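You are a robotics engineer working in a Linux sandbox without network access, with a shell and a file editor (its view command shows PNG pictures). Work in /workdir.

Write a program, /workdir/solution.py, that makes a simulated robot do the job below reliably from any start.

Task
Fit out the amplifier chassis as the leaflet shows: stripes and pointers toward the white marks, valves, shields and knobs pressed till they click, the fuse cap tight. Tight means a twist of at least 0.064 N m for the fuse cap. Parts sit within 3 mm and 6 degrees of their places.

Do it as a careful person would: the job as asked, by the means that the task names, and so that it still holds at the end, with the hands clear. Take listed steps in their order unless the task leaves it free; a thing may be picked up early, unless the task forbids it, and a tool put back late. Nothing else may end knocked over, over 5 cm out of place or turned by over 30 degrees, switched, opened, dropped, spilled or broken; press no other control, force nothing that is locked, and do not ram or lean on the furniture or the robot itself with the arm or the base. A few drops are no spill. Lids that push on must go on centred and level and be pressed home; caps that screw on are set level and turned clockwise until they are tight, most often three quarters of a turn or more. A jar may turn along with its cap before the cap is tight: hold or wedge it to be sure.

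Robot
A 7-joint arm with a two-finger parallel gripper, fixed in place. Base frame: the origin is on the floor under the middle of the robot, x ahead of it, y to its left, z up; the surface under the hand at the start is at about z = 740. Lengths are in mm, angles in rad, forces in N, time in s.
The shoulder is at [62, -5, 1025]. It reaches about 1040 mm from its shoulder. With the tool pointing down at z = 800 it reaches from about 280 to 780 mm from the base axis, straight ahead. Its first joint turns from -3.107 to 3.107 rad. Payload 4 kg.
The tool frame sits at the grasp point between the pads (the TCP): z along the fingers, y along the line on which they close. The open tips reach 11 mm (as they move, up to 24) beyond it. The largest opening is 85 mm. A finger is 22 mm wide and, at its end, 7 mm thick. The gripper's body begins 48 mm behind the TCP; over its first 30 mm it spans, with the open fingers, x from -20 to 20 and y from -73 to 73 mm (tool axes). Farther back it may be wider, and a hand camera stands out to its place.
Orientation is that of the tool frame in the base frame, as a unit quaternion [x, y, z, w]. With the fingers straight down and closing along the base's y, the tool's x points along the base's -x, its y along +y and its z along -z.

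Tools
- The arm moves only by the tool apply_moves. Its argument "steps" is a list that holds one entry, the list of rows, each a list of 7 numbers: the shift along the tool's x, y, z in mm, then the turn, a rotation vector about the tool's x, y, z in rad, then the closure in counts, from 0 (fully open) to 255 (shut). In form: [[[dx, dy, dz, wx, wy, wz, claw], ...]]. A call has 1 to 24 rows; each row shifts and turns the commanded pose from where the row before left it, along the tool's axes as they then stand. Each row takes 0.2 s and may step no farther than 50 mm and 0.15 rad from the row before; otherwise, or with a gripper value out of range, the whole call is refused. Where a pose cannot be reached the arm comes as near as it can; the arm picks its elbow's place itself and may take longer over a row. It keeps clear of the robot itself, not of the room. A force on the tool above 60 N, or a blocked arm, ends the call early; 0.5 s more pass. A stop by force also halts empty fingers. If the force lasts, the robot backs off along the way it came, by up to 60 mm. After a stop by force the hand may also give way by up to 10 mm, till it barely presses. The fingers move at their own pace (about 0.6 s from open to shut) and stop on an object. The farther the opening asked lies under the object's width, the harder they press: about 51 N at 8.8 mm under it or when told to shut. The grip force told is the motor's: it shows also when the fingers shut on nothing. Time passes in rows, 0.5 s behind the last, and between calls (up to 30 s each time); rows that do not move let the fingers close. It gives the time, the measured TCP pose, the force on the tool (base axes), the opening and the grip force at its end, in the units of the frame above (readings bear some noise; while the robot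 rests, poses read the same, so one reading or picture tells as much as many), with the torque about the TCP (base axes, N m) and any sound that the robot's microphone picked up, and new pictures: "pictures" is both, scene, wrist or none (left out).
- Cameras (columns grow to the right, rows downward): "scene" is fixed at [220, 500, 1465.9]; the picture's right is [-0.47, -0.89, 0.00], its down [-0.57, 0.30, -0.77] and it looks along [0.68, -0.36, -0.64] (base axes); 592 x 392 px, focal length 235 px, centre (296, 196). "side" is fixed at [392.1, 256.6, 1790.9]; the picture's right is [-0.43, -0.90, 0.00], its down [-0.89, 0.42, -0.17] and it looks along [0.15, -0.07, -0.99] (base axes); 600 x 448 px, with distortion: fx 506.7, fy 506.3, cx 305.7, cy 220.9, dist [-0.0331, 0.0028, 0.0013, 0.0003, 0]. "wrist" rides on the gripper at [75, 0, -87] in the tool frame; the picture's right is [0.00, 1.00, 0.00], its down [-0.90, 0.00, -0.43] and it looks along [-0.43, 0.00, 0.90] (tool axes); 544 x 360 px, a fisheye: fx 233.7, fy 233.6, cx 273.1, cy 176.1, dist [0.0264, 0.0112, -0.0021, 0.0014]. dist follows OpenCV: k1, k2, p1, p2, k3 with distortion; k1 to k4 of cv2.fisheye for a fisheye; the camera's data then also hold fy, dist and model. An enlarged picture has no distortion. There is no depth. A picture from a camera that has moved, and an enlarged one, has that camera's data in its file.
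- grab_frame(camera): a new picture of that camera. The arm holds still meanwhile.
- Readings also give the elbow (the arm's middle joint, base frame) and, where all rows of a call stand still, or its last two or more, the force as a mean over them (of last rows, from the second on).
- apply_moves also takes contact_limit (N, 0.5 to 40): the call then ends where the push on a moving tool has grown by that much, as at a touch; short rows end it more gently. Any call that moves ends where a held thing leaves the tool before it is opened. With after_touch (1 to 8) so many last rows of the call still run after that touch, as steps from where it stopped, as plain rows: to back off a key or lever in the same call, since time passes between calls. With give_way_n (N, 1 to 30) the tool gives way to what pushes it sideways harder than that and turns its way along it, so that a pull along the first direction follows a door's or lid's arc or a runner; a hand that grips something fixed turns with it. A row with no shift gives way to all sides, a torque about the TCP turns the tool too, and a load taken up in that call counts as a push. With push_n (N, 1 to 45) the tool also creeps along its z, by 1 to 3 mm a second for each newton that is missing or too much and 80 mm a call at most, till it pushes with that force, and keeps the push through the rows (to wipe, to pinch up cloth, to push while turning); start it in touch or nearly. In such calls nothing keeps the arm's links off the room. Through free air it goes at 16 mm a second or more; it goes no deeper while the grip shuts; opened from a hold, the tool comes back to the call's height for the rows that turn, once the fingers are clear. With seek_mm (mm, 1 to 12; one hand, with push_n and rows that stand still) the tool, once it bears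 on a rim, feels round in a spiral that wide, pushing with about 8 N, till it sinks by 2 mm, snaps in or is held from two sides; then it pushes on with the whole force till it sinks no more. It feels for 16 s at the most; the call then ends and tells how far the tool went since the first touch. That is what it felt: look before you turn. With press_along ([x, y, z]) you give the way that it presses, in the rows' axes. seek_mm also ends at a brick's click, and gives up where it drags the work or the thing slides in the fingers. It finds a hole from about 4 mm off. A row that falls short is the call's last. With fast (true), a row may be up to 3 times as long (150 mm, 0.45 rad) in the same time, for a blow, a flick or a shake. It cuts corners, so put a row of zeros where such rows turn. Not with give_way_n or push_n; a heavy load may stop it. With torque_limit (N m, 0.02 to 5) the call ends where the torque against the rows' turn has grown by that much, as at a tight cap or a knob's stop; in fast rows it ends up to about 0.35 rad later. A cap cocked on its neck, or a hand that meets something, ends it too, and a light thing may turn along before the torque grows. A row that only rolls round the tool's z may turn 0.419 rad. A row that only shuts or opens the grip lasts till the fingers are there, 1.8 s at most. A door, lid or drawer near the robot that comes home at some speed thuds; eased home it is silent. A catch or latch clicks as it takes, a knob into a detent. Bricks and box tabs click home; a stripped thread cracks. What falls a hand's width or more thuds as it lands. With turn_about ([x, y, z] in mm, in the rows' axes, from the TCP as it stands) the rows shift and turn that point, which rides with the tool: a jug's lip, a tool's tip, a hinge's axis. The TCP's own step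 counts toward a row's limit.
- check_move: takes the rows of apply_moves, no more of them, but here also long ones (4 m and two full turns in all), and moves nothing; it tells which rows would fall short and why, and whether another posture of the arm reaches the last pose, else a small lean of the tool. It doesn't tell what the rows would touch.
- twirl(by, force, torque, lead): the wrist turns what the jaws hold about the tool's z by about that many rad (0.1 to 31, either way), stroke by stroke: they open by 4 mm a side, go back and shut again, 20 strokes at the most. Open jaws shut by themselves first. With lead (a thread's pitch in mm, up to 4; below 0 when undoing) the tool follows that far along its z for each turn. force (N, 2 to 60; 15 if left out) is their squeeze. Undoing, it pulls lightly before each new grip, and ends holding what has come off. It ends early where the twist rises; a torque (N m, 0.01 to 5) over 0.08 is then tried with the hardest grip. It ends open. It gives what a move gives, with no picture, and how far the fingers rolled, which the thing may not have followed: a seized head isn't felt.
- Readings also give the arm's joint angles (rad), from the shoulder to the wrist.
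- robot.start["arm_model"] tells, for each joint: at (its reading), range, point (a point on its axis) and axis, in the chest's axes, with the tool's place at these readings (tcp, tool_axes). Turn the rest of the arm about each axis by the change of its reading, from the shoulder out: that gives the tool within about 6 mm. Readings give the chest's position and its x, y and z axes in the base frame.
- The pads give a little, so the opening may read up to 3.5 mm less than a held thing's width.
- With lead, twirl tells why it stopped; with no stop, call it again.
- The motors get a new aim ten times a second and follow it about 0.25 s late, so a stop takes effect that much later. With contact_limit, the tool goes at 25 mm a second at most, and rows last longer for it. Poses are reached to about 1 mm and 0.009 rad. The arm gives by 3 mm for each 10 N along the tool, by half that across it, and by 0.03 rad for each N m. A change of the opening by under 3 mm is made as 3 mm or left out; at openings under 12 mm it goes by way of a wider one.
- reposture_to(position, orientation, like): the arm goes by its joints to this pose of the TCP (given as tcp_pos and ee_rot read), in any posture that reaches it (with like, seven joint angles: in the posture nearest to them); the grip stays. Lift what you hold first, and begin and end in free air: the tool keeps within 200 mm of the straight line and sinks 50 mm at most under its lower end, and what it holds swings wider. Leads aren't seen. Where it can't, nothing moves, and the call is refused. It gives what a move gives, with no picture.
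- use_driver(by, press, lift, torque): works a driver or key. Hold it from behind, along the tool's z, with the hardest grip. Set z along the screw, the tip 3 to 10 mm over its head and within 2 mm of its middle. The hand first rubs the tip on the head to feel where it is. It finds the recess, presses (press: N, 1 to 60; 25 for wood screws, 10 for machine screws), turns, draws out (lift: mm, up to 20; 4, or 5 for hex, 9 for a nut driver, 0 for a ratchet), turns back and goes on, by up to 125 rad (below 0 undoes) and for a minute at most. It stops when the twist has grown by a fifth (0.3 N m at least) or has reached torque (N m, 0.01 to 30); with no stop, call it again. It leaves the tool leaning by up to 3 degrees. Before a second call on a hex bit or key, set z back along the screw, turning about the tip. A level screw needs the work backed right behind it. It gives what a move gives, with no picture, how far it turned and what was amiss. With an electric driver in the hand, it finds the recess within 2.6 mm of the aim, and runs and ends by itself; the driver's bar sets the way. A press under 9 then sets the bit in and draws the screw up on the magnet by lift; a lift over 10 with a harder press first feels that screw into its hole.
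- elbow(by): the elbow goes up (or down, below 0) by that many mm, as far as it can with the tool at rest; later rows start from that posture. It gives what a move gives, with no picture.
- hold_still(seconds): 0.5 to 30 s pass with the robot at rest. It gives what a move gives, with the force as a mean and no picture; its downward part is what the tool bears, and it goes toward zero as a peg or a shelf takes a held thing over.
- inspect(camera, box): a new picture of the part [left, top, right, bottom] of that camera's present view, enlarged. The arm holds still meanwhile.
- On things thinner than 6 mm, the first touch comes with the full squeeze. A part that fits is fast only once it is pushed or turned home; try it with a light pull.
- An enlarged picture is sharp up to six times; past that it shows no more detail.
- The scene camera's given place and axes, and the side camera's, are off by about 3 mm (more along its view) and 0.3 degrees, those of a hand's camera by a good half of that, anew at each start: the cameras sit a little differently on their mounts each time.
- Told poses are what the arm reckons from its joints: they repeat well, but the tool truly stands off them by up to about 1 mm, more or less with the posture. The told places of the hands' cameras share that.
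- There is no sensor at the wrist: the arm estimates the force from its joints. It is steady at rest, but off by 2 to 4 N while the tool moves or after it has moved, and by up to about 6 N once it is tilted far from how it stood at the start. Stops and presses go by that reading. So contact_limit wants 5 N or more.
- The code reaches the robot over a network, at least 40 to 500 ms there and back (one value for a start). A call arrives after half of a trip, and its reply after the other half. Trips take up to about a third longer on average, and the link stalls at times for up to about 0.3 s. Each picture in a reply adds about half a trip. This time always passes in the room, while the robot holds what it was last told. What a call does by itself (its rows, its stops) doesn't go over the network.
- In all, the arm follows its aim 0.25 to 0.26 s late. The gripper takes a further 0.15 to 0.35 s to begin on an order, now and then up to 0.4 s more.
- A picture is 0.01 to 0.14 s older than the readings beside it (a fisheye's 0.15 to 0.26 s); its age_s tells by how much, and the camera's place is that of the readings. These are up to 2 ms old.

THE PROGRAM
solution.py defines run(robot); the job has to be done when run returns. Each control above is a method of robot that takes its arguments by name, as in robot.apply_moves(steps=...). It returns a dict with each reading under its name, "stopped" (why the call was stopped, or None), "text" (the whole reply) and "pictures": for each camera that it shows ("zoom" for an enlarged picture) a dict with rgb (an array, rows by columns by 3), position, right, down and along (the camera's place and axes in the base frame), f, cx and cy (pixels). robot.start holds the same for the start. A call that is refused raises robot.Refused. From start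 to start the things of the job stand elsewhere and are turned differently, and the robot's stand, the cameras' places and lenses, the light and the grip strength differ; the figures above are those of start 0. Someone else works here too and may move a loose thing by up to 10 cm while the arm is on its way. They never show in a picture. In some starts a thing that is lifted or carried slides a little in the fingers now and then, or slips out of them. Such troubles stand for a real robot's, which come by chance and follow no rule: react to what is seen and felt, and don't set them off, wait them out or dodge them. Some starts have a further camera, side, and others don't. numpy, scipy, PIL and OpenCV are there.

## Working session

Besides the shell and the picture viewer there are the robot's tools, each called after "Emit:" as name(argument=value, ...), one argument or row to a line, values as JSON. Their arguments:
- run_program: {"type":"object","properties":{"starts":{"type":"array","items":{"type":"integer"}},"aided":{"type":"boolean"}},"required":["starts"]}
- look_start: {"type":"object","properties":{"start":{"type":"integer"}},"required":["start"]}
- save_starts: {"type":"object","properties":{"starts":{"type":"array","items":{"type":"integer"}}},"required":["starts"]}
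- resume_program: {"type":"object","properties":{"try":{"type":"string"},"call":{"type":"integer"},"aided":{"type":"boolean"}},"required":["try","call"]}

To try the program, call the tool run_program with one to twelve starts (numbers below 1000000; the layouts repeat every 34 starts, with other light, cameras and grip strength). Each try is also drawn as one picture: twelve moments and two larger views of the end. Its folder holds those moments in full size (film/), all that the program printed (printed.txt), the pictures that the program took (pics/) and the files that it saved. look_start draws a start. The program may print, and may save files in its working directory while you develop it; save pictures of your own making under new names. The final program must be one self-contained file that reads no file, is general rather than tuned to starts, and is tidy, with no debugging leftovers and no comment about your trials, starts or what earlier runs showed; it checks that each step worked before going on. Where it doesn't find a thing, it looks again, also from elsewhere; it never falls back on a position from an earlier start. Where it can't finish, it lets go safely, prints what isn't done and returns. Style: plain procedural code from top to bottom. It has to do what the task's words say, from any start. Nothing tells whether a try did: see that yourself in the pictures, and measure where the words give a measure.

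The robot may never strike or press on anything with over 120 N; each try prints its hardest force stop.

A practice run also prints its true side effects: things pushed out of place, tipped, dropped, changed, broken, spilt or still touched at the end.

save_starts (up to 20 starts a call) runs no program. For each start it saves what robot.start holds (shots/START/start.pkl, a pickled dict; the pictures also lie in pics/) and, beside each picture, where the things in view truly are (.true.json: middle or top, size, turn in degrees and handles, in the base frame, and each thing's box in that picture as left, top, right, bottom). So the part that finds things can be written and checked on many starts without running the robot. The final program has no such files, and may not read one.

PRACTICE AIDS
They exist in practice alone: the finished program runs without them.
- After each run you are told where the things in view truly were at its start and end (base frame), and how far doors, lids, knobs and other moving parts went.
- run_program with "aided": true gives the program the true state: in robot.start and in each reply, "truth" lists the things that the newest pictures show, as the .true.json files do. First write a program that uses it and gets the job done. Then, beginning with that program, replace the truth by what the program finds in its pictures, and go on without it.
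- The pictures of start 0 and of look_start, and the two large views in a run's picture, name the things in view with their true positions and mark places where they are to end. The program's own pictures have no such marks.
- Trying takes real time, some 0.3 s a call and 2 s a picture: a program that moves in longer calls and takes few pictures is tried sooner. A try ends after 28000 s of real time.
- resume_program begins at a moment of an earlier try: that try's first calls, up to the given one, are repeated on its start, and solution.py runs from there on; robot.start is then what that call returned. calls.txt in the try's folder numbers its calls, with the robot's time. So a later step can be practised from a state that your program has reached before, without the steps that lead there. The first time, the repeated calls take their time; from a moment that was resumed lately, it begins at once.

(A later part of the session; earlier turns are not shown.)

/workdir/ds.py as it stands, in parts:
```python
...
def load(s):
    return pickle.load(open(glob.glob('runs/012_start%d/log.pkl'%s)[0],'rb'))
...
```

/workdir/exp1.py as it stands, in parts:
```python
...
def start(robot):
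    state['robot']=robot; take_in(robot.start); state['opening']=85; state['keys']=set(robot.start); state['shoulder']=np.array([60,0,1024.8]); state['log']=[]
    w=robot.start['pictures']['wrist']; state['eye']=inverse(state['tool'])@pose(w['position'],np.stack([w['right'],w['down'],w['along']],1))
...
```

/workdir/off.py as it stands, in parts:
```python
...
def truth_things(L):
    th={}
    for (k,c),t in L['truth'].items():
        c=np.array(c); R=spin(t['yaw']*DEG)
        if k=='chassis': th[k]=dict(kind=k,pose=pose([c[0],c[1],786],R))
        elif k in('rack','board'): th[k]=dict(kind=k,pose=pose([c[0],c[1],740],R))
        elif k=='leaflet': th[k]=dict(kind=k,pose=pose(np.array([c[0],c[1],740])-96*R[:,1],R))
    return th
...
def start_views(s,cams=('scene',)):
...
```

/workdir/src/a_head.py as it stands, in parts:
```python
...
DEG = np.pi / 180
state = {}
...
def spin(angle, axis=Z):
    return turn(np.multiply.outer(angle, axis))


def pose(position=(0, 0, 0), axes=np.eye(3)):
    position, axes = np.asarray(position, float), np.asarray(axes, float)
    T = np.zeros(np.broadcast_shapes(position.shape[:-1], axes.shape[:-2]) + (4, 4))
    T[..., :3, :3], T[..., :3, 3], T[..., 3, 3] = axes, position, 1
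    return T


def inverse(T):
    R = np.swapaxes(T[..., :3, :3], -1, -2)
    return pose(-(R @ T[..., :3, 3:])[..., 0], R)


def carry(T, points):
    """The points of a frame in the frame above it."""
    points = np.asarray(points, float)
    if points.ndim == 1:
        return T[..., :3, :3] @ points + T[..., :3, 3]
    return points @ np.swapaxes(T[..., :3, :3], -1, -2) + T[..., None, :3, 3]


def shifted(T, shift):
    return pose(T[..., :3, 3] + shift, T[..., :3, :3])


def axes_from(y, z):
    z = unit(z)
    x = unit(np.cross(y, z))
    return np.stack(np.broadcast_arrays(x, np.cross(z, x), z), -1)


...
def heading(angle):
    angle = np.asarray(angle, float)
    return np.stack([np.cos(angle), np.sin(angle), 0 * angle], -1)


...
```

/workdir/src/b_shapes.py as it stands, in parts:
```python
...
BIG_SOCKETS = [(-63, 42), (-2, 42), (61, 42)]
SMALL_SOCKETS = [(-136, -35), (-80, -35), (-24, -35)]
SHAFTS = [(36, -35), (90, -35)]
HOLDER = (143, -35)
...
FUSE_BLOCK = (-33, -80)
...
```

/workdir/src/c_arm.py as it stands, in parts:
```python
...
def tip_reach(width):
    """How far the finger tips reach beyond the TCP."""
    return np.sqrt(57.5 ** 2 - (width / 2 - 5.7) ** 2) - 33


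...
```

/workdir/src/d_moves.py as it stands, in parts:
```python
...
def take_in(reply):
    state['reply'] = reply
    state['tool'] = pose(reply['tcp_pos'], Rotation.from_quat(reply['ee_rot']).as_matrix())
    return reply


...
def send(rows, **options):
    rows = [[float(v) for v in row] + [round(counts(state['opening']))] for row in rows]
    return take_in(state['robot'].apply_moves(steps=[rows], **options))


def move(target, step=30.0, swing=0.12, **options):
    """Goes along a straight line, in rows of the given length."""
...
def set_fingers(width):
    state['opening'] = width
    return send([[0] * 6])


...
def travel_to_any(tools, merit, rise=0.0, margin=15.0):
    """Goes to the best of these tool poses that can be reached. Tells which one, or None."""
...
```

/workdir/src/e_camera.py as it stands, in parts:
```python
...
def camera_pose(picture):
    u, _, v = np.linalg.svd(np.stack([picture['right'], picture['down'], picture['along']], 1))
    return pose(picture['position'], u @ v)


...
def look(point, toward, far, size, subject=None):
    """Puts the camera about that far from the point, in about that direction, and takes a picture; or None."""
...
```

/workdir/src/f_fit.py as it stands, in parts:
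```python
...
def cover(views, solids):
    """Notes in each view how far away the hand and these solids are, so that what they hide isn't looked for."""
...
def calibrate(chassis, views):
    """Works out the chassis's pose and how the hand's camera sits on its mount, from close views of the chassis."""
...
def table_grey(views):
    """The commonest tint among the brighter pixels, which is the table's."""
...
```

```bash
cd /workdir; cat src/f_fit.py src/g_find.py
```

```text
# ---------------------------------------------------------------- matching things to pictures

def sample(image, pixels):
    flat = pixels.reshape(-1, 2).astype(np.float32)
    padded = np.zeros((-(-len(flat) // 4096) * 4096, 2), np.float32)
    padded[:len(flat)] = flat
    values = cv2.remap(image, padded.reshape(-1, 4096, 2), None, cv2.INTER_LINEAR)
    return values.reshape(len(padded), -1)[:len(flat)].reshape(pixels.shape[:-1] + image.shape[2:])


def tints_of(view):
    """Redness, blueness and brightness of each pixel, against the table."""
    if 'tints' not in view:
        r, g, b = np.log(cv2.GaussianBlur(view['rgb'], (0, 0), 1.0) + 4).transpose(2, 0, 1)
        light = (r + g + b) / 3
        grey = state['grey'] + np.clip(np.percentile(light, 75) - state['grey'][2], -0.3, 0.3) * Z
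        view['tints'] = (np.dstack([r - g, b - g, light]) - grey).astype(np.float32)
    return view['tints']


def lines_of(view, blur):
    """The picture's edges, smeared over about blur pixels: their strength and doubled direction, as a vector."""
    level = int(np.clip(np.round(2 * np.log2(blur)), 0, 9))
    if 'lines' not in view:
        logs = np.log(cv2.GaussianBlur(view['rgb'], (0, 0), 1.1) + 30)
        dx, dy = cv2.Scharr(logs, -1, 1, 0) / 32, cv2.Scharr(logs, -1, 0, 1) / 32
        field = cv2.GaussianBlur(np.dstack([(dx * dx - dy * dy).sum(2), 2 * (dx * dy).sum(2)]), (0, 0), 0.7)
        slope, angle = np.hypot(field[..., 0], field[..., 1]) ** 0.5, np.arctan2(field[..., 1], field[..., 0])
        pixels = np.dstack(np.meshgrid(np.arange(slope.shape[1]), np.arange(slope.shape[0])))
        beside = [sample(slope, pixels + step * heading(angle / 2)[..., :2]) for step in (-1, 1, -3, 3)]
        rise = np.maximum(slope - (beside[2] + beside[3]) / 2, 0) * (slope >= np.maximum(beside[0], beside[1]))
        strength = rise ** 2 / (rise ** 2 + (2.0 * np.percentile(slope, 35)) ** 2 + 0.006 ** 2)
        view['lines'] = {'thin': (heading(angle)[..., :2] * strength[..., None]).astype(np.float32)}
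    if level not in view['lines']:
        sigma = 2 ** (level / 2)
        view['lines'][level] = cv2.GaussianBlur(view['lines']['thin'], (0, 0), sigma) * np.float32(2.5 * sigma)
    return view['lines'][level], 2 ** (level / 2)


def cover(views, solids):
    """Notes in each view how far away the hand and these solids are, so that what they hide isn't looked for."""
    for view in views:
        rows, columns = view['rgb'].shape[:2]
        pixels = np.dstack(np.meshgrid(np.arange(0, columns, 4), np.arange(0, rows, 4))) + 1.5
        rays = np.dstack([(pixels - view['centre']) / view['f'], np.ones(pixels.shape[:2])]) @ view['camera'][:3, :3].T
        hand = [(view['tool'] @ T, half, is_round) for T, half, is_round in finger_solids(view['width'])]
        view['depth'] = np.minimum(first_hit(view['camera'][:3, 3], rays, solids + hand), 1e4).astype(np.float32)


def in_view(view, local):
    """Pixels of points given in the camera's frame, and whether the points show."""
    pixels = local[..., :2] * (view['f'] / np.maximum(local[..., 2:], 1)) + view['centre'].astype(np.float32)
    cell = (pixels / 4).astype(int)
    rows, columns = view['depth'].shape
    inside = (pixels.min(-1) > 3) & (cell[..., 0] < columns - 1) & (cell[..., 1] < rows - 1)
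    return pixels, inside & (view['depth'][cell[..., 1] * inside, cell[..., 0] * inside] > local[..., 2] - 4)


def aspect_in(view, kind, poses):
    """The poses in the camera's frame, and from which way each is seen."""
    local = (inverse(view['camera']) @ poses).astype(np.float32)
    way = -(carry(local, middle_of(kind))[:, None] @ local[:, :3, :3])[:, 0]
    return local, np.argmax(way.astype(np.float32) @ AROUND.T.astype(np.float32), 1)


def edge_response(view, kind, poses, blur, steps, skip=1):
    """How well the picture's edges agree with the thing's at steps (of about blur mm) across them."""
    local, aspect = aspect_in(view, kind, poses)
    edges, back = aspects(kind)[0][aspect, ::skip], np.swapaxes(local[:, :3, :3], 1, 2)
    points = edges[..., :3] @ back + local[:, None, :3, 3]
    planes = np.cross(points, edges[..., 3:] @ back)
    planes /= np.hypot(planes[..., 0], planes[..., 1])[..., None] + 1e-6
    pixels, shown = in_view(view, points)
    image, sigma = lines_of(view, blur * view['f'] / max(np.median(points[:, 0, 2]), 50))
    found = sample(image, pixels + np.float32(sigma) * np.array(steps, np.float32)[:, None, None, None] * planes[..., :2])
    nx, ny = planes[..., 0], planes[..., 1]
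    response = np.clip(found[..., 0] * (nx * nx - ny * ny) + found[..., 1] * 2 * nx * ny, -0.5, 1)
    return response, shown, points, planes, sigma, abs(edges[..., 5 if kind in ROUND else 4]) > 0.7


def likeness(view, pixels, tint):
    wanted = np.array(list(TINTS.values()), np.float32)[tint]
    off = (sample(tints_of(view), pixels) - wanted[..., 0, :]) / wanted[..., 1, :]
    return 1 / (1 + (np.sum(off * off, -1) / 5) ** 2)


def colour_response(view, kind, poses):
    local, aspect = aspect_in(view, kind, poses)
    spots = aspects(kind)[1][aspect]
    pixels, shown = in_view(view, carry(local, spots[..., :3]).astype(np.float32))
    return likeness(view, pixels, spots[..., 3].astype(int)), shown, spots[..., 3] == list(TINTS).index(MAIN_TINT[kind])


def agreement(kind, poses, views, blur, skip=1):
    """For each pose, how well its edges and its colours agree with the views (each up to 1), and in how many it shows.

    Lengthwise and crosswise edges both have to agree, and so has the thing's main tint.
    """
    good, seen = np.zeros((2, 4, len(poses)))
    reach = np.linalg.norm(aspects(kind)[0][0, :, :3] - middle_of(kind), axis=1).max()
    for view in views:
        local = carry(inverse(view['camera']), carry(poses, middle_of(kind)))
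        inside = np.flatnonzero(abs(local[:, :2]).max(1) - reach < local[:, 2] * view['centre'].max() / view['f'])
        for some in np.array_split(inside, len(inside) // 3000 + 1) if len(inside) else ():
            response, shown, *_, lengthwise = edge_response(view, kind, poses[some], blur, [0], skip)
            alike, painted, main = colour_response(view, kind, poses[some])
            for i, (value, counted) in enumerate(((response[0], shown & lengthwise), (response[0], shown & ~lengthwise),
                                                  (alike, painted), (alike, painted & main))):
                good[i, some] += (value * counted).mean(1)
                seen[i, some] += counted.mean(1)
    along, across, colours, main = np.maximum(good, 0) / (seen + np.array([[0.08], [0.08], [0.05], [0.03]]) * min(len(views), 3))
    return np.sqrt((along + 0.02) * (across + 0.02)), np.minimum(colours, main), seen[0] + seen[1]


def refine(kind, poses, views, blurs, freedom, skip=1):
    """Draws each pose onto the edges in the views. freedom is the covariance of a step (shift, turn)."""
    for blur in blurs:
        normal, pull = np.zeros((len(poses), 6, 6)), np.zeros((len(poses), 6, 1))
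        middles = carry(poses, middle_of(kind))
        for view in views:
            steps = np.array([-1.5, -0.75, 0, 0.75, 1.5])
            response, shown, points, planes, sigma, _ = edge_response(view, kind, poses, blur, steps, skip)
            response = np.maximum(response, 0) ** 2 * shown
            weight = response.mean(0)
            off = 1.6 * np.tensordot(steps, response, 1) / (response.sum(0) + 1e-6) * sigma * points[..., 2] / view['f']
            planes = planes @ view['camera'][:3, :3].T
            slope = np.concatenate([planes, np.cross(carry(view['camera'], points) - middles[:, None], planes)], -1)
            weighted = np.swapaxes(slope * weight[..., None], 1, 2) * (30 / weight.shape[1] / blur ** 2)
            normal, pull = normal + weighted @ slope, pull + weighted @ off[..., None]
        step = (freedom @ np.linalg.solve(normal @ freedom + np.eye(6), pull))[..., 0]
        poses = pose(middles + step[:, :3], turn(step[:, 3:]) @ poses[:, :3, :3]) @ pose(-middle_of(kind))
    return poses


def freedom_of(shift, swing, axes=np.eye(3)):
    """The covariance of a step of about these shifts along, and turns about, the given axes."""
    frame = np.kron(np.eye(2), axes)
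    return frame @ np.diag(np.r_[shift * np.ones(3), swing * np.ones(3)] ** 2) @ frame.T


def merit_of(kind, poses, views, blur, skip=1):
    edges, colours, _ = agreement(kind, poses, views, blur, skip)
    return edges * (colours + 0.15)


def distinct(kind, poses, merit, count, apart):
    """The best poses that differ from each other by at least that many mm somewhere."""
    order = np.argsort(-merit)[:40 * count]
    reach = LENGTH.get(kind, 200) / 2
    marks = [middle_of(kind) + reach * Z, middle_of(kind) - reach * Z] + [middle_of(kind) - 1.5 * reach * Y] * (kind not in ROUND)
    places, chosen = carry(poses[order], np.array(marks)), []
    left = np.ones(len(order), bool)
    while left.any() and len(chosen) < count:
        chosen.append(np.argmax(left))
        left &= np.linalg.norm(places - places[chosen[-1]], axis=-1).max(1) > apart
    return poses[order[chosen]]


def sift(kind, seeds, views, blur, finest, count, freedom):
    """Narrows rough poses down to the few that suit the views best, the best first."""
    poses = distinct(kind, seeds, merit_of(kind, seeds, views, blur, 2), count, 2 * blur)
    while True:
        poses = refine(kind, poses, views, [blur, blur, 0.75 * blur], freedom, 1 + (len(poses) > 30))
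        blur, count = max(0.56 * blur, finest), max(count // 3, 6)
        poses = distinct(kind, poses, merit_of(kind, poses, views, blur), count, 2 * blur + 1)
        if blur == finest:
            poses = refine(kind, poses, views, [blur] * 3, freedom)
            return distinct(kind, poses, merit_of(kind, poses, views, blur), count, 2 * blur + 1)


def bearings(kind, step):
    """Orientations about that far apart that cover all the ways a part can lie."""
    n = int(4 * np.pi / step ** 2)
    z = np.linspace(1, -1, n)
    ups = heading(np.arange(n) * 2.39996) * np.sqrt(1 - z * z)[:, None] + z[:, None] * Z
    axes = axes_from(Y + 0.01 * X + 0.02 * Z, ups)
    if kind in ROUND:
        return axes
    return (axes[:, None] @ spin(np.arange(0, 6.28, step))).reshape(-1, 3, 3)


ROUND = ('rectifier', 'power', 'preamp', 'shield', 'fuse', 'cap')


def calibrate(chassis, views):
    """Works out the chassis's pose and how the hand's camera sits on its mount, from close views of the chassis."""
    marks, sightings = np.array([(*at, 8) for at in BIG_SOCKETS + SMALL_SOCKETS + SHAFTS]), []
    for view in views:
        own = refine('chassis', chassis['pose'][None], [view], [4, 4, 3, 3, 2, 2, 1.4, 1, 1, 0.7, 0.5, 0.5, 0.4, 0.4],
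                     freedom_of(5, 0.03))
        if agreement('chassis', own, [view], 0.5)[0][0] > 0.45:
            local = carry(inverse(view['camera']) @ own[0], marks)
            shown = in_view(view, local)[1]
            sightings.append((view['told'], marks[shown], local[shown]))

    def unpack(x):
        return chassis['pose'] @ pose(x[:3], turn(x[3:6] / 200)), pose(x[6:9], turn(x[9:] / 200))

    def misfit(x):
        place, fix = unpack(x)
        offs = [(carry(inverse(told @ fix) @ place, own) - seen) * (3, 3, 1.5) / len(own) ** 0.5 for told, own, seen in sightings]
        return np.r_[np.vstack(offs).ravel(), place[2, :2] / 0.003, x[6:9] / 2.0, x[9:] / 0.6]

    if len(sightings) >= 2:
        chassis['pose'], state['eye_fix'] = unpack(optimize.least_squares(misfit, np.zeros(12)).x)
    return len(sightings)


def table_grey(views):
    """The commonest tint among the brighter pixels, which is the table's."""
    r, g, b = np.log(np.vstack([cv2.blur(view['rgb'], (5, 5))[::4, ::4].reshape(-1, 3) for view in views]) + 4).T
    tints = np.c_[r - g, b - g, (r + g + b) / 3][g > np.percentile(g, 50)]
    for _ in range(2):
        tints = tints[np.argsort(np.linalg.norm((tints - np.median(tints, 0))[:, :2], axis=1))[:len(tints) // 2]]
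    return np.median(tints, 0)


MAIN_TINT = dict(rectifier='brown', power='black', preamp='glass', shield='steel', fuse='steel', cap='red', knob='cream',
                 chassis='green', rack='wood', board='felt', leaflet='dark print')


# ---------------------------------------------------------------- finding things

def tint_map(views, points, tint):
    """For each point, how much it looks like that tint in the views that show it."""
    alike, count = 0, 0.3
    for view in views:
        pixels, shown = in_view(view, carry(inverse(view['camera']), points))
        alike, count = alike + shown * likeness(view, pixels, list(TINTS).index(tint)), count + shown
    return alike / count


def edge_map(views, points):
    """For each point, how many edges run near it in the views that show it."""
    busy, count = 0, 0.3
    for view in views:
        if 'busy' not in view:
            view['busy'] = cv2.GaussianBlur(np.linalg.norm(lines_of(view, 2)[0], axis=2) ** 2, (0, 0), 10)
        pixels, shown = in_view(view, carry(inverse(view['camera']), points))
        busy, count = busy + shown * np.minimum(sample(view['busy'], pixels), 0.1) * 10, count + shown
    return busy / count


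def plot(centre, reach, pitch, z):
    """A square of points around the centre, and its shape."""
    steps = np.arange(-reach, reach + 1, pitch)
    return grid(centre[0] + steps, centre[1] + steps, [z]), (len(steps), len(steps))


def find_fixture(kind, views, centre, reach):
    """The pose of the chassis, rack, board or leaflet, or None."""
    level, pitch = {'chassis': (DECK, 14), 'rack': (20, 10), 'board': (8, 10), 'leaflet': (43, 12)}[kind]
    points, shape = plot(centre, reach, pitch, state['table'] + level)
    heat = ndimage.uniform_filter(tint_map(views, points, MAIN_TINT[kind]).reshape(shape), 3 if kind == 'leaflet' else 9).ravel()
    spot = carry(SHEET, [134, 49, 0]) if kind == 'leaflet' else (kind != 'chassis') * level * Z
    seeds = pose(points[np.argsort(-heat)[:500], None], spin(np.arange(0, 360, 8) * DEG)).reshape(-1, 4, 4) @ pose(-spot)
    seeds = seeds[np.argsort(-sum(colour_response(view, kind, seeds)[0].mean(1) for view in views))[:4000]]
    best = sift(kind, seeds, views, 7.0, 1.5, 60, freedom_of((10, 10, 1), (0, 0, 0.1)))[:1]
    return best[0], merit_of(kind, best, views, 1.5)[0]


def map_table(views):
    """Notes the table top's outline, and the cloth on it as a thing to keep off."""
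    points, shape = plot(state['chassis']['pose'][:3, 3], 800, 10, state['table'])
    bare = ndimage.binary_opening(tint_map(views, points, 'table').reshape(shape) > 0.4, iterations=2)
    labels = ndimage.label(bare | (ground_under(points) > state['table'] + 1).reshape(shape))[0].ravel()
    state['outline'] = cv2.convexHull(points[labels == labels[len(labels) // 2], :2].astype(np.float32))[:, 0]
    cloth = ndimage.binary_opening(tint_map(views, points + 20 * Z, 'teal').reshape(shape) > 0.4)
    labels, count = ndimage.label(cloth & (ground_under(points) < state['table'] + 1).reshape(shape))
    for label in range(1, count + 1):
        if np.sum(labels == label) > 60:
            middle, size, angle = cv2.minAreaRect(points[labels.ravel() == label, :2].astype(np.float32))
            state['things'].append(dict(kind='cloth', pose=pose([*middle, state['table']], spin(angle * DEG)),
                                        solids=[block(-size[0] / 2, size[0] / 2, -size[1] / 2, size[1] / 2, 0, 33)]))


def inside_table(points):
    """How far the points are from the table's edge."""
    corners = state['outline']
    sides = unit(np.roll(corners, -1, 0) - corners)
    offsets = points[..., None, :2] - corners
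    return (sides[:, 0] * offsets[..., 1] - sides[:, 1] * offsets[..., 0]).min(-1)


def ground_under(points):
    """The height of what lies under these points."""
    fixed = [solid for name in ('chassis', 'rack', 'board') for solid in solids_of(state[name])]
    above = points * (1, 1, 0) + 2000 * Z
    return np.maximum(2000 - first_hit(above, np.broadcast_to(-Z, above.shape), fixed), state['table'])


def plausible(kind, poses):
    """Near 1 for poses that rest on something without sinking into it."""
    gaps = clearance(poses, skin(kind), np.zeros(len(skin(kind))), scene_solids(), worst=-20)
    return 1 / (1 + (np.maximum(abs(gaps) - 2.5, 0) / 4) ** 2)


def search(kind, views, centre, reach, count):
    """The likeliest poses of parts of this kind around the centre, with their merit, the best first."""
    small = kind in ('cap', 'knob', 'fuse')
    points, shape = plot(centre, reach, 4 if small else 5, 0)
    points[:, 2] = ground_under(points) + SOLIDS[kind][kind in ('power', 'rectifier', 'preamp')][1][0]
    heat = tint_map(views, points, MAIN_TINT[kind])
    heat = ndimage.uniform_filter(heat.reshape(shape), 2 if kind == 'fuse' else 3).ravel() * edge_map(views, points)
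    heat *= (inside_table(points) > 10) & (points[:, 2] < state['table'] + DECK + 40)
    for thing in state['things']:
        if thing['kind'] not in ('chassis', 'rack', 'board', 'cloth'):
            for solid in solids_of(thing):
                heat[distance(points, solid) < 2] = 0
    spots = points[np.argsort(-heat)[:min(500 if kind in ('cap', 'knob') else 2500, np.sum(heat > 0.08))]]
    if not len(spots):
        return []
    axes = bearings(kind, 36 * DEG) if kind in ('cap', 'knob') else np.r_[axes_from(Z, heading(np.arange(24) * 15 * DEG)), [np.eye(3)]]
    anchor = 21 * Z if kind in ('power', 'rectifier') else middle_of(kind)
    rest = -((skin(kind) - anchor) @ axes[:, 2].T).min(0)
    if kind == 'knob':
        spots = spots[:200]
    places = (spots * (1, 1, 0) + ground_under(spots)[:, None] * Z)[:, None] + rest[:, None] * Z
    seeds = pose(places, axes).reshape(-1, 4, 4) @ pose(-anchor)
    blur = 1.8 if small else 2.5
    merit, middles, found = merit_of(kind, seeds, views, blur, 3), carry(seeds, middle_of(kind)), []
    for _ in range(count):
        if merit.max() <= 0:
            break
        gap = np.linalg.norm(middles - middles[np.argmax(merit)], axis=1)
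        near = np.flatnonzero(gap < 30)
        near = near[np.argsort(-merit[near])[:400]]
        merit[gap < 22] = 0
        useful = [view for view in views if in_view(view, carry(inverse(view['camera']), middles[near]))[1].any()]
        best = sift(kind, seeds[near], useful, blur, 0.7, 40, freedom_of((4, 4, 0.7), (0.05, 0.05, 0.2)))
        worth = merit_of(kind, best, useful, 0.7) * plausible(kind, best)
        found.append((worth.max(), best[np.argmax(worth)]))
    return sorted(found, key=lambda entry: -entry[0])
```

View /workdir/start0/pics/000_side.png

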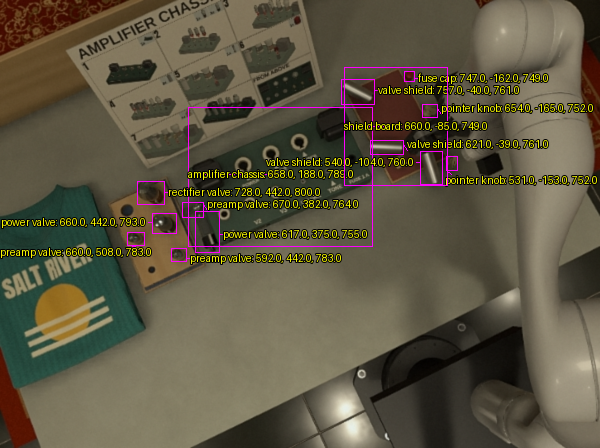

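```bash
cd /workdir; cat dev.py gather.py off.py ds.py mk.sh; cat t4.py
```

```text
import pickle,time
np.set_printoptions(precision=2,suppress=True,linewidth=150)
def show(tag):
    r=state['reply']; extra=[l for l in r['text'].split('\n') if not l.startswith(('time_s','tcp_pos','ee_rot','ft_','gripper_w','grasp_f','joint','elbow','chest','mean force'))]
    print(tag,'t',r['time_s'],r['tcp_pos'],'F',r['ft_force'],'w',r['gripper_width'],r['stopped'],extra)
def begin(robot):
    state.update(robot=robot,opening=85,things=[],held=None,table=740.,eye_fix=np.eye(4),lens=robot.start['pictures']['wrist'])
    take_in(robot.start)
    state['shoulder']=np.array(robot.start['chest position'])+robot.start['arm_model']['point'][0][0]*X
    state['eye']=inverse(state['tool'])@camera_pose(state['lens'])
KINDS={'amplifier chassis':'chassis','power valve':'power','rectifier valve':'rectifier','preamp valve':'preamp','valve shield':'shield','pointer knob':'knob','fuse cap':'cap','cartridge fuse':'fuse','shield board':'board','valve rack':'rack','amplifier leaflet':'leaflet'}
def run(robot):
    begin(robot)
    log=dict(start={k:v for k,v in robot.start.items() if k!='pictures'},eye=state['eye'],shots=[]); truth={}
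    insp=robot.inspect
    class W:
        Refused=robot.Refused
        def __getattr__(s,n): return getattr(robot,n)
        def inspect(s,**k):
            r=insp(**k); log['shots'].append([None,r['pictures']['zoom'],state['reply']['gripper_width']])
            for t in r.get('truth') or state['reply'].get('truth') or []:
                if t['name'] in KINDS: truth[(KINDS[t['name']],tuple(t['centre']))]=t
            return r
    state['robot']=W()
    for t in robot.start['truth']:
        if t['name'] in KINDS: truth[(KINDS[t['name']],tuple(t['centre']))]=t
    def tag(x): log['shots'][-1][0]=x
    move(shifted(state['tool'],(1160-state['tool'][2,3])*Z))
    state['things']=[dict(kind='x',pose=np.eye(4),solids=[block(-2000,2000,-2000,2000,0,1030)])]
    for az in (-55,-18,18,55):
        P=np.r_[600*heading(az*DEG)[:2],740]
        v=look(P,Z-0.2*heading(az*DEG),470,700)
        if v:
            tag(('wide',az))
            for t in robot.grab_frame(camera='wrist' if abs(az)<30 else 'side')['truth']:
                if t['name'] in KINDS: truth[(KINDS[t['name']],tuple(t['centre']))]=t
        else: print('no wide',az)
    have={k for k,c in truth}
    P=lambda k:[np.array(c) for kk,c in truth if kk==k]
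    for k,at in (('rack',np.mean(P('power')+P('preamp')+P('rectifier'),0)),('board',np.mean(P('shield')+P('knob'),0)),('leaflet',P('chassis')[0]),('fuse',np.mean(P('shield')+P('knob'),0))):
        if k not in {k for k,c in truth}:
            if look(at,Z,430,600): tag(('extra',k))
            for t in robot.grab_frame(camera='wrist')['truth']:
                if t['name'] in KINDS: truth[(KINDS[t['name']],tuple(t['centre']))]=t
    th=[]
    for (k,c),t in truth.items():
        c=np.array(c); R=spin(t['yaw']*DEG)
        if k=='chassis': th.append(dict(kind=k,pose=pose([c[0],c[1],786],R)))
        elif k in('rack','board'): th.append(dict(kind=k,pose=pose([c[0],c[1],740],R)))
        elif k=='leaflet': th.append(dict(kind=k,pose=pose(np.array([c[0],c[1],740])-96*R[:,1],R)))
        else: th.append(dict(kind=k,pose=np.eye(4),solids=[drum(35,740,t['foot_top_z'][1],c[0],c[1])]))
    state['things']=th
    got={t['kind']:t for t in th}
    if not all(k in got for k in('chassis','rack','board','leaflet')): print('missing',list(got))
    C=got['chassis']['pose']
    for i,(x,d) in enumerate(((-80,-.5*C[:3,0]),(80,.5*C[:3,0]),(0,-.6*C[:3,1]))):
        if look(carry(C,[x,0,0.]),Z+d,290,230): tag(('chassis',i))
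    B=got['board']['pose']; K=got['rack']['pose']
    for name,P in (('rack',carry(K,[50,0,10.])),('board',carry(B,[0,0,10.]))):
        for i,d in enumerate((0*Z,.5*B[:3,0]-.3*B[:3,1],.5*B[:3,1],-.5*B[:3,0]-.3*B[:3,1])):
            if look(P,Z+d,380,300 if name=='rack' else 400): tag((name,i))
    for (k,c),t in list(truth.items()):
        if k in('chassis','rack','board','leaflet'): continue
        if k in('power','preamp','rectifier') and t['tilt']==0 and np.random.rand()>.12: continue
        if k in('fuse','cap','knob','shield') and t['tilt'] in(0,90) and np.random.rand()>.35: continue
        a=np.random.rand()*6.28
        for i in range(3):
            for tr in range(8):
                d=Z+.55*(1-tr*.08)*heading(a+i*2.1+tr*.4*(-1)**tr)
                if not hidden(np.array([c],float),np.array(c)+200*d,solids_of(got['chassis'])+solids_of(got['leaflet']),5)[0]: break
            v=look(np.array(c)+np.random.randn(3)*2,d,220,max(t['size'])+45)
            if v: tag((k,c,i))
            else: print('no view',k,c,i)
    log['truth']=truth
    pickle.dump(log,open('log.pkl','wb')); print(len(log['shots']),'shots')
# offline access to the program's functions
import glob,pickle,time,sys
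for f in sorted(glob.glob('/workdir/src/*.py')): exec(compile(open(f).read(),f,'exec'))
from ds import load,sheet
np.set_printoptions(precision=2,suppress=True,linewidth=170)
state.update(aspects={},grey=np.array([.08,-.2,4.7]),eye_fix=np.eye(4),table=740.,things=[],held=None,shoulder=np.array([62,-5,1025.]))
def overlay(view,items,box=None,gain=True):
    im=view['rgb']; im=np.ascontiguousarray((255*np.clip(im/np.percentile(im,99.5),0,1)**.8).astype(np.uint8))
    for kind,T in items:
        local,a=aspect_in(view,kind,T[None]); e=aspects(kind)[0][a[0]]
        px,sh=in_view(view,carry(local[0],e[:,:3]))
        for p,s in zip(px,sh):
            if abs(p).max()<5000: cv2.circle(im,tuple(int(round(v*8)) for v in p),10,(0,255,255) if s else (255,0,255),-1,cv2.LINE_AA,3)
    return im
def views_of(L,pred):
    state['eye']=L['eye']
    return [make_view(p,w) for t,p,w in L['shots'] if t and pred(t)]
def truth_things(L):
    th={}
    for (k,c),t in L['truth'].items():
        c=np.array(c); R=spin(t['yaw']*DEG)
        if k=='chassis': th[k]=dict(kind=k,pose=pose([c[0],c[1],786],R))
        elif k in('rack','board'): th[k]=dict(kind=k,pose=pose([c[0],c[1],740],R))
        elif k=='leaflet': th[k]=dict(kind=k,pose=pose(np.array([c[0],c[1],740])-96*R[:,1],R))
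    return th
import json
def start_views(s,cams=('scene',)):
    S=pickle.load(open('/workdir/shots/%d/start.pkl'%s,'rb')); V=[]
    for c in cams:
        p=S['pictures'][c]; rgb=p['rgb']
        if c=='side':
            K=np.array([[p['f'],0,p['cx']],[0,p['fy'],p['cy']],[0,0,1]]); rgb=cv2.undistort(rgb,K,np.array(p['dist']))
        V.append(dict(camera=camera_pose(p),f=p['f'],centre=np.array([p['cx'],p['cy']]),rgb=rgb.astype(np.float32),tool=pose([0,0,-999]),width=85))
    T={}
    for f in glob.glob('/workdir/shots/%d/pics/*.true.json'%s):
        d=json.load(open(f)); d=d if isinstance(d,list) else d.get('things',d)
        for t in d:
            if t['name'] in KINDS: T[(KINDS[t['name']],tuple(t['centre']))]=t
    return V,dict(truth=T)
KINDS={'amplifier chassis':'chassis','power valve':'power','rectifier valve':'rectifier','preamp valve':'preamp','valve shield':'shield','pointer knob':'knob','fuse cap':'cap','cartridge fuse':'fuse','shield board':'board','valve rack':'rack','amplifier leaflet':'leaflet'}
import pickle,glob,numpy as np,cv2
def load(s):
    return pickle.load(open(glob.glob('runs/012_start%d/log.pkl'%s)[0],'rb'))
def sheet(ims,cols,out,sc=1,labels=None):
    ims=[cv2.resize(np.clip(i,0,255).astype(np.uint8),None,fx=sc,fy=sc,interpolation=cv2.INTER_AREA if sc<1 else cv2.INTER_LINEAR) for i in ims]
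    ims=[i if i.ndim==3 else np.dstack([i]*3) for i in ims]
    h=max(i.shape[0] for i in ims); w=max(i.shape[1] for i in ims); rows=(len(ims)+cols-1)//cols
    W=np.zeros((h*rows,w*cols,3),np.uint8)
    for k,i in enumerate(ims):
        i=np.ascontiguousarray(i)
        if labels: cv2.putText(i,str(labels[k]),(2,12),0,0.42,(255,255,0),1)
        W[k//cols*h:k//cols*h+i.shape[0],k%cols*w:k%cols*w+i.shape[1]]=i
    cv2.imwrite(out,W[:,:,::-1])
cat src/*.py dev.py ${1:-body.py} > solution.py
exec(open('/workdir/off.py').read())
F={**pickle.load(open('tmp/f1.pkl','rb')),**pickle.load(open('tmp/f2.pkl','rb'))}
N=dict(cap=1,knob=2,rectifier=1,power=2,shield=3,preamp=3,fuse=1)
ims=[];lab=[]
for s in map(int,sys.argv[1:]):
    L=load(s); state['eye_fix']=F[s]['eye_fix']; th=F[s]['things']; state.update(th); state['things']=list(th.values())
    V=views_of(L,lambda t:t[0] in('rack','board','chassis','wide')); state['grey']=table_grey(V)
    cover(V,scene_solids()[1:]); map_table(V); out='table %d cloth %s'%(cv2.contourArea(state['outline'])/1e4,[(t['solids'][0][1][:2]*2).round() for t in state['things'] if t['kind']=='cloth']); t0=time.time()
    for k in('cap','knob','rectifier','power','shield','preamp'):
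        tr=[(np.array(c),t) for (kk,c),t in L['truth'].items() if kk==k]
        n=N[k]
        if k in('rectifier','power','preamp'):
            holes=SMALL_HOLES if k=='preamp' else BIG_HOLES
            P=th['rack']['pose']@pose([(*h,13 if k=='preamp' else 9) for h in holes])
            P=refine(k,P,V,[1.5,1,1,.7],freedom_of(1,.02)); m=merit_of(k,P,V,.7)
            out+=' | %s rack'%k[:4]
            for T,mm in zip(P,m):
                ok=min(np.linalg.norm(c-carry(T,middle_of(k))) for c,t in tr)<6
                out+=' %.2f%s'%(mm,'+' if ok else '-')
                if ok: state['things'].append(dict(kind=k,pose=T)); n-=1
            cover(V,scene_solids()[1:])
        out+=' | %s'%k[:4]
        got=0
        for m,T in search(k,V,th['chassis']['pose'][:3,3],560,n+3):
            d=[np.linalg.norm(c-carry(T,middle_of(k))) for c,t in tr]; ok=min(d)<7
            out+=' %.2f%s'%(m,'+' if ok else ('~' if min(d)<30 else '-'))
            if (not ok and m>.22) or (ok and m<.25):
                c=carry(T,middle_of(k)); vs=sorted(V,key=lambda v:-agreement(k,T[None],[v],.7)[2][0]*v['f'])[:1]
                for v in vs:
                    p=project(v,c); h=60*v['f']/np.linalg.norm(c-v['camera'][:3,3]); A=np.array([[1,0,h-p[0]],[0,1,h-p[1]]])*100/h
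                    ims.append(cv2.warpAffine(overlay(v,[(k,T)]),A,(200,200))); lab.append('%d %s %.2f%s z%d'%(s,k[:4],m,'-+'[int(ok)],c[2]))
            if ok and got<n: state['things'].append(dict(kind=k,pose=T)); got+=1
        if got<n: out+=' MISSED'
        cover(V,scene_solids()[1:])
    print(s,out,'%.0fs'%(time.time()-t0),flush=True)
sheet(ims[:32],8,'tmp/fp%s.png'%sys.argv[1],1,lab)
```

```bash
cd /workdir; export OMP_NUM_THREADS=1 OPENBLAS_NUM_THREADS=1; cat > t5.py <<'E'
exec(open('/workdir/off.py').read())
for s in range(34):
    V,L=start_views(s); th=truth_things(L); C=th['chassis']['pose']
    r=lambda p:np.hypot(*carry(C,[*p,0.])[:2])
    o='%2d hold %d sh %d sm %d big %d |'%(s,r(HOLDER),max(map(r,SHAFTS)),max(map(r,SMALL_SOCKETS)),max(map(r,BIG_SOCKETS)))
    for k in('rectifier','power','preamp','shield','cap','knob','fuse'):
        o+=' '+k[:3]+' '+','.join('%d'%t['tilt']+('!%d'%np.hypot(*c[:2]) if np.hypot(*c[:2])>775 else '') for (kk,c),t in L['truth'].items() if kk==k)
    print(o)
E
python3 t5.py; cat exp1.py | head -50
```

```text
 0 hold 619 sh 640 sm 706 big 745 | rec 0!851 pow 0!794,91 pre 0!832,48,0 shi 90,78,90 cap 0 kno 24,35 fus 
 1 hold 559 sh 597 sm 688 big 582 | rec 0!809 pow 92,0!847 pre 0!793,0,90 shi 90,90,90 cap 88 kno 0,27 fus 0
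 2 hold 633 sh 627 sm 651 big 710 | rec 0!784 pow 0,0!811 pre 0,0,90 shi 104,90,90 cap 88!840 kno 102,0 fus 0
 3 hold 703 sh 690 sm 679 big 609 | rec 0 pow 0,0 pre 90,0,0 shi 90,90!904,90 cap 90!843 kno 0,0 fus 
 4 hold 721 sh 668 sm 557 big 659 | rec 87!789 pow 92,0!878 pre 90,0!777,0 shi 90,90,90 cap 0 kno 0,102 fus 
 5 hold 578 sh 678 sm 843 big 755 | rec 0 pow 92,0 pre 90,0,0 shi 90,90,0 cap 87!835 kno 0!780,108 fus 
 6 hold 591 sh 610 sm 675 big 573 | rec 0!809 pow 0,0!847 pre 0!793,0,0 shi 90,100,90 cap 0 kno 102,0 fus 
 7 hold 548 sh 541 sm 570 big 626 | rec 0 pow 91,0!791 pre 90,0,0 shi 90,90!885,100 cap 0 kno 0,0 fus 0
 8 hold 536 sh 541 sm 591 big 638 | rec 0 pow 0,0!791 pre 0,0,0 shi 80,80,90!790 cap 0 kno 0,0 fus 
 9 hold 577 sh 596 sm 663 big 701 | rec 0!809 pow 92,0!847 pre 0!793,0,0 shi 102,90,90 cap 88 kno 0,0 fus 
10 hold 850 sh 801 sm 695 big 749 | rec 0 pow 0,0 pre 0,0,0 shi 90,90,90!861 cap 88!852 kno 30,0!776 fus 
11 hold 536 sh 559 sm 633 big 666 | rec 0!809 pow 93,0!847 pre 90,0,90 shi 90,90!779,90 cap 0 kno 0,0 fus 
12 hold 555 sh 660 sm 831 big 751 | rec 0 pow 0,0 pre 90,0,0 shi 90,105,90 cap 87!868 kno 102,0 fus 
13 hold 696 sh 646 sm 542 big 653 | rec 0!809 pow 0,0!847 pre 90,0,0 shi 90,90,90 cap 0 kno 102,0 fus 
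14 hold 586 sh 574 sm 578 big 646 | rec 0 pow 0,0 pre 0,0,90 shi 90,99!804,90 cap 87 kno 0,102 fus 
15 hold 506 sh 613 sm 785 big 718 | rec 0!848 pow 0!788,92 pre 90!802,0,90 shi 90,90,90 cap 0 kno 0!829,12 fus 
16 hold 553 sh 574 sm 645 big 680 | rec 0!809 pow 0,0!847 pre 0!793,0,0 shi 96,90,90 cap 0 kno 0,0 fus 0
17 hold 539 sh 553 sm 614 big 655 | rec 0 pow 0,0!791 pre 0,0,0 shi 90,0,90 cap 0 kno 0,0 fus 
18 hold 703 sh 690 sm 679 big 609 | rec 0 pow 92,0 pre 0,120,0 shi 100,99!823,90 cap 0!836 kno 0,0 fus 
19 hold 586 sh 574 sm 579 big 646 | rec 0 pow 0,0 pre 0,0,90 shi 90,90!793,90 cap 0 kno 102,0 fus 
20 hold 528 sh 576 sm 682 big 695 | rec 0!809 pow 0,0!847 pre 0!793,0,0 shi 80,90,90 cap 0 kno 0,0 fus 
21 hold 655 sh 641 sm 630 big 711 | rec 0 pow 0,0 pre 0,0,90 shi 90,90,90!832 cap 90!833 kno 22,0 fus 0
22 hold 632 sh 626 sm 650 big 710 | rec 0!784 pow 0,0!811 pre 0,0,90 shi 90,101!824,90 cap 87 kno 0,0 fus 0
23 hold 739 sh 720 sm 690 big 637 | rec 87 pow 0,0 pre 0,0,90 shi 0,90!813,90 cap 0!861 kno 0,0 fus 
24 hold 575 sh 585 sm 639 big 684 | rec 0!783 pow 32,0!818 pre 0,0,0 shi 90,104,90 cap 88 kno 24,0 fus 
25 hold 656 sh 648 sm 661 big 725 | rec 0!784 pow 0,0!811 pre 90,0,0 shi 90,90!808,90 cap 90 kno 0,0 fus 0
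26 hold 568 sh 578 sm 632 big 676 | rec 0!783 pow 0,0!818 pre 0,0,90 shi 90,90!846,78 cap 90 kno 103,102 fus 
27 hold 595 sh 592 sm 626 big 681 | rec 0 pow 91,0!791 pre 0,0,0 shi 0,90,90 cap 88 kno 102,180 fus 
28 hold 730 sh 708 sm 672 big 626 | rec 0 pow 0,0 pre 0,0,90 shi 90,90,81!883 cap 0!786 kno 0,0 fus 0!824
29 hold 575 sh 585 sm 639 big 684 | rec 0!783 pow 0,0!818 pre 0,0,90 shi 90,90,90 cap 0 kno 0,23 fus 
30 hold 712 sh 664 sm 563 big 676 | rec 0!809 pow 0,0!847 pre 0!793,90,0 shi 90,0,99 cap 0 kno 0,25 fus 0
31 hold 559 sh 666 sm 838 big 765 | rec 87 pow 0,92 pre 90,0,90 shi 0,90,80!798 cap 87 kno 0,0 fus 
32 hold 731 sh 681 sm 575 big 631 | rec 0 pow 92,0 pre 0,0,90 shi 90,90,90 cap 0 kno 0,108 fus 0
33 hold 535 sh 546 sm 604 big 646 | rec 0 pow 0,0!791 pre 0,0,0 shi 90!777,77,90 cap 0 kno 0,32 fus 

import pickle
np.set_printoptions(precision=2,suppress=True,linewidth=150)
def show(tag):
    r=state['reply']; extra=[l for l in r['text'].split('\n') if not l.startswith(('time_s','tcp_pos','ee_rot','ft_','gripper_w','grasp_f','joint','elbow','chest'))]
    print(tag,'t',r['time_s'],r['tcp_pos'],'F',r['ft_force'],'M',r['ft_torque'],'w',r['gripper_width'],r['grasp_force'],r['stopped'],extra,[k for k in r if k not in state['keys']])
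def jump(T):
    best=None
    for sw in (0,.4,-.4):
        for fl in (1,-1):
            q,s=arm_joints(T[None],sw,fl); c=min(s[0],.3)-.2*abs(sw)-.02*abs(q[0]-state['reply']['joint angles']).sum()
            if best is None or c>best[0]: best=(c,q[0],s[0])
    q0=np.array(state['reply']['joint angles']); n=int(np.ceil(abs(best[1]-q0).max()/1.6))
    for i in range(1,n+1):
        q=q0+(best[1]-q0)*i/n; U=arm_shape(q)[0][0] if i<n else T
        take_in(state['robot'].reposture_to(position=U[:3,3].tolist(),orientation=Rotation.from_matrix(U[:3,:3]).as_quat().tolist(),like=q.tolist()))
def down(yaw,tilt=0):
    return spin(yaw*DEG)@spin(-tilt*DEG,Y)@np.diag([-1.,1,-1])
def start(robot):
    state['robot']=robot; take_in(robot.start); state['opening']=85; state['keys']=set(robot.start); state['shoulder']=np.array([60,0,1024.8]); state['log']=[]
    w=robot.start['pictures']['wrist']; state['eye']=inverse(state['tool'])@pose(w['position'],np.stack([w['right'],w['down'],w['along']],1))
def shot(name,box):
    r=state['robot'].inspect(camera='wrist',box=box); state['log'].append((name,state['tool'],r['pictures']['zoom'],state['reply']['gripper_width']))
    pickle.dump(state['log'],open('log.pkl','wb'))
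def shot_at(name,P,size):
    d=carry(inverse(state['tool']@state['eye']),np.array(P,float)); r=np.hypot(d[0],d[1]); t=np.arctan2(r,d[2]); t*=1+.0264*t*t
    u,v=273+234*t*d[0]/r,176+234*t*d[1]/r; h=size/2/np.linalg.norm(d)*234
    shot(name,[int(max(0,u-h)),int(max(0,v-h)),int(min(544,u+h)),int(min(360,v+h))])
def look(P,yaw,dist,off=0,tilt=None):
    c=np.array(P,float)+dist*(np.cos(off*DEG)*Z-np.sin(off*DEG)*heading(yaw*DEG))
    R=down(yaw,off-10 if tilt is None else tilt); jump(pose(c-R@state['eye'][:3,3],R))
```

```bash
cd /workdir; cat > dev.py <<'E'

import pickle,time
np.set_printoptions(precision=2,suppress=True,linewidth=150)
def show(tag):
    r=state['reply']; extra=[l for l in r['text'].split('\n') if not l.startswith(('time_s','tcp_pos','ee_rot','ft_','gripper_w','grasp_f','joint','elbow','chest','mean force','truth'))]
    print(tag,'t',r['time_s'],r['tcp_pos'],'F',r['ft_force'],'w',r['gripper_width'],r['stopped'],[e[:200] for e in extra],[k for k in r if k not in state['robot'].start])
def begin0(robot):
    state.update(robot=robot,opening=85,things=[],held=None,table=740.,eye_fix=np.eye(4),lens=robot.start['pictures']['wrist'],aspects={})
    take_in(robot.start)
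    state['shoulder']=np.array(robot.start['chest position'])+robot.start['arm_model']['point'][0][0]*X
    state['eye']=inverse(state['tool'])@camera_pose(state['lens'])
KINDS={'amplifier chassis':'chassis','power valve':'power','rectifier valve':'rectifier','preamp valve':'preamp','valve shield':'shield','pointer knob':'knob','fuse cap':'cap','cartridge fuse':'fuse','shield board':'board','valve rack':'rack','amplifier leaflet':'leaflet'}
E
cat > e2.py <<'E'
def tr(robot):
    out={}
    for t in robot.grab_frame(camera='wrist')['truth']:
        if t['name'] in KINDS: out.setdefault(KINDS[t['name']],[]).append(t)
    return out
def over(P,ydir=None,rise=60):
    yaws=np.arange(24)*15*DEG
    ys=heading(yaws) if ydir is None else np.array([ydir,-ydir])
    tools=pose(np.array(P)+rise*Z,axes_from(ys,-Z+0*ys))
    i=travel_to_any(tools,np.zeros(len(tools)),margin=3)
    T=shifted(tools[i],-rise*Z); return T
def pick(thing,h,w,ydir=None):
    set_fingers(w+16)
    T=over(carry(thing['pose'],[0,0,h])+tip_reach(w)*Z,ydir)
    move(T); move(T); set_fingers(0); show('grip '+thing['kind'])
    state['held']=thing; state['grip']=inverse(state['tool'])@thing['pose']
    move(shifted(T,70*Z))
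def goto(P,free=True,rise=40):
    goals=P@pose(axes=spin(np.arange(24)*15*DEG)) if free else P[None]
    tools=shifted(goals,rise*Z)@inverse(state['grip'])
    i=travel_to_any(tools,np.zeros(len(tools)),margin=2)
    return shifted(tools[i],-rise*Z)
def foot(tag):
    p=inverse(state['chassis']['pose'])@state['tool']@state['grip']; show(tag); print('   foot',p[:3,3],'yaw %.1f'%(np.arctan2(p[1,0],p[0,0])/DEG))
def drop(w):
    set_fingers(w+10); state['held']['pose']=state['tool']@state['grip']; state['held']=None; move(shifted(state['tool'],70*Z))
def where(robot,k):
    C=state['chassis']['pose']
    print('  truth',k,[(carry(inverse(C),np.array(t['centre'],float)).round(1).tolist(),t['yaw'],t['tilt']) for t in tr(robot).get(k,[])])
def setup(robot):
    begin0(robot); th={}
    for t in robot.start['truth']:
        k=KINDS.get(t['name'])
        if k is None: continue
        c=np.array(t['centre'],float); R=spin(t['yaw']*DEG)
        if k=='chassis': d=dict(kind=k,pose=pose([c[0],c[1],786],R))
        elif k in('rack','board'): d=dict(kind=k,pose=pose([c[0],c[1],740],R))
        elif k=='leaflet': d=dict(kind=k,pose=pose(np.array([c[0],c[1],740])-96*R[:,1],R))
        else: d=dict(kind=k,pose=pose(c-LENGTH[k]/2*Z+(3.3*R[:,1]-.8*Z)*(k=='knob'),R),tilt=t['tilt'])
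        th.setdefault(k,[]).append(d); state['things'].append(d)
    state['chassis']=th['chassis'][0]; C=state['chassis']['pose']
    V=[look(carry(C,[x,0,0.]),Z+d,290,230) for x,d in ((-80,-.5*C[:3,0]),(80,.5*C[:3,0]),(0,-.6*C[:3,1]))]
    V=[v for v in V if v]; state['grey']=table_grey(V); cover(V,[]); print('cal',calibrate(state['chassis'],V),state['eye_fix'][:3,3],C[:3,3],state['chassis']['pose'][:3,3])
    return th
def run(robot):
    th=setup(robot); C=state['chassis']['pose']
    at=lambda xy,z,dx=0,yaw=0:C@pose([xy[0]+dx,xy[1],z],spin(yaw*DEG))
    p=min(th['power'],key=lambda t:np.hypot(*t['pose'][:2,3])); p['pose']=pose(p['pose'][:3,3],th['rack'][0]['pose'][:3,:3])
    pick(p,55,29); T=goto(at(BIG_SOCKETS[0],16,1,12),False); move(T); foot('hover')
    send([[0]*6],push_n=35,seek_mm=4); foot('seek12')
    for a in (4,4,4):
        send([[0,0,0,0,0,a*DEG/2]]*2,push_n=25); foot('turn')
    drop(29); where(robot,'power')
    p=th['preamp'][0]; pick(p,32,21); T=goto(at(SMALL_SOCKETS[0],12,2.5)); move(T); foot('hover')
    send([[0]*6],push_n=35,seek_mm=4); foot('seek'); drop(21); where(robot,'preamp')
    p=[t for t in th['shield'] if t['tilt']==0][0]; pick(p,40,27); T=goto(at(SMALL_SOCKETS[0],66,1.5)); move(T)
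    move(shifted(T,-50*Z),step=5,contact_limit=10); foot('shield down')
    send([[0]*6],push_n=35,seek_mm=4); foot('seek'); drop(27); where(robot,'shield')
    B=th['board'][0]['pose']; set_fingers(30); over(carry(B,[*FUSE_BLOCK,100])); f=tr(robot)['fuse'][0]; print(f,carry(B,[*FUSE_BLOCK,24]))
    p=dict(kind='fuse',pose=pose(np.array(f['centre'])-16*Z)); state['things'].append(p)
    pick(p,23,6); T=goto(at(HOLDER,24,1)); move(T); foot('hover')
    send([[0]*6],push_n=10,seek_mm=4); foot('seek'); drop(6); where(robot,'fuse')
    p=th['cap'][0]; pick(p,5,18); T=goto(at(HOLDER,34,0)); move(T); foot('hover')
    send([[0]*6],push_n=8,seek_mm=3); foot('seek'); where(robot,'cap')
    for i in range(2):
        take_in(robot.twirl(by=12,force=20,torque=.09,lead=1.5)); foot('twirl'); where(robot,'cap')
    drop(18)
    for i,p in enumerate(th['knob']):
        pick(p,13,9,p['pose'][:3,0]); T=goto(at(SHAFTS[i],19,2*i,10*i),False); move(T); foot('hover')
        send([[0]*6],push_n=40,seek_mm=4); foot('seek'); drop(9); where(robot,'knob')
    for k,h,w,xy in (('preamp',32,21,(-60,-150)),('rectifier',66,38,(60,-150))):
        p=th[k][-1]; pick(p,h,w); T=goto(at(xy,-42)); move(T); move(shifted(T,-10*Z),step=2,contact_limit=6); foot('table'); drop(w); robot.hold_still(seconds=3); where(robot,k)
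E
sh mk.sh e2.py; python3 -c "
import json,glob
d=json.load(open(glob.glob('shots/17/pics/*side.true.json')[0])); print(d[0] if isinstance(d,list) else d)" | cut -c1-600
```

```text
{'time_s': 0.0, 'things': [{'name': 'amplifier chassis', 'centre': [588.0, 98.0, 789.0], 'size': [340.0, 170.0, 98.0], 'yaw': -96.0, 'tilt': 0, 'foot_top_z': [740.0, 838.0], 'box': [234, 171, 307, 306]}, {'name': 'power valve', 'centre': [610.0, 342.0, 793.0], 'size': [32.0, 32.0, 88.0], 'yaw': -90.0, 'tilt': 0, 'foot_top_z': [749.0, 837.0], 'box': [271, 326, 285, 341]}, {'name': 'power valve', 'centre': [678.0, 408.0, 793.0], 'size': [32.0, 32.0, 88.0], 'yaw': -90.0, 'tilt': 0, 'foot_top_z': [749.0, 837.0], 'box': [246, 357, 263, 375]}, {'name': 'rectifier valve', 'centre': [678.0, 342.0, 800
```

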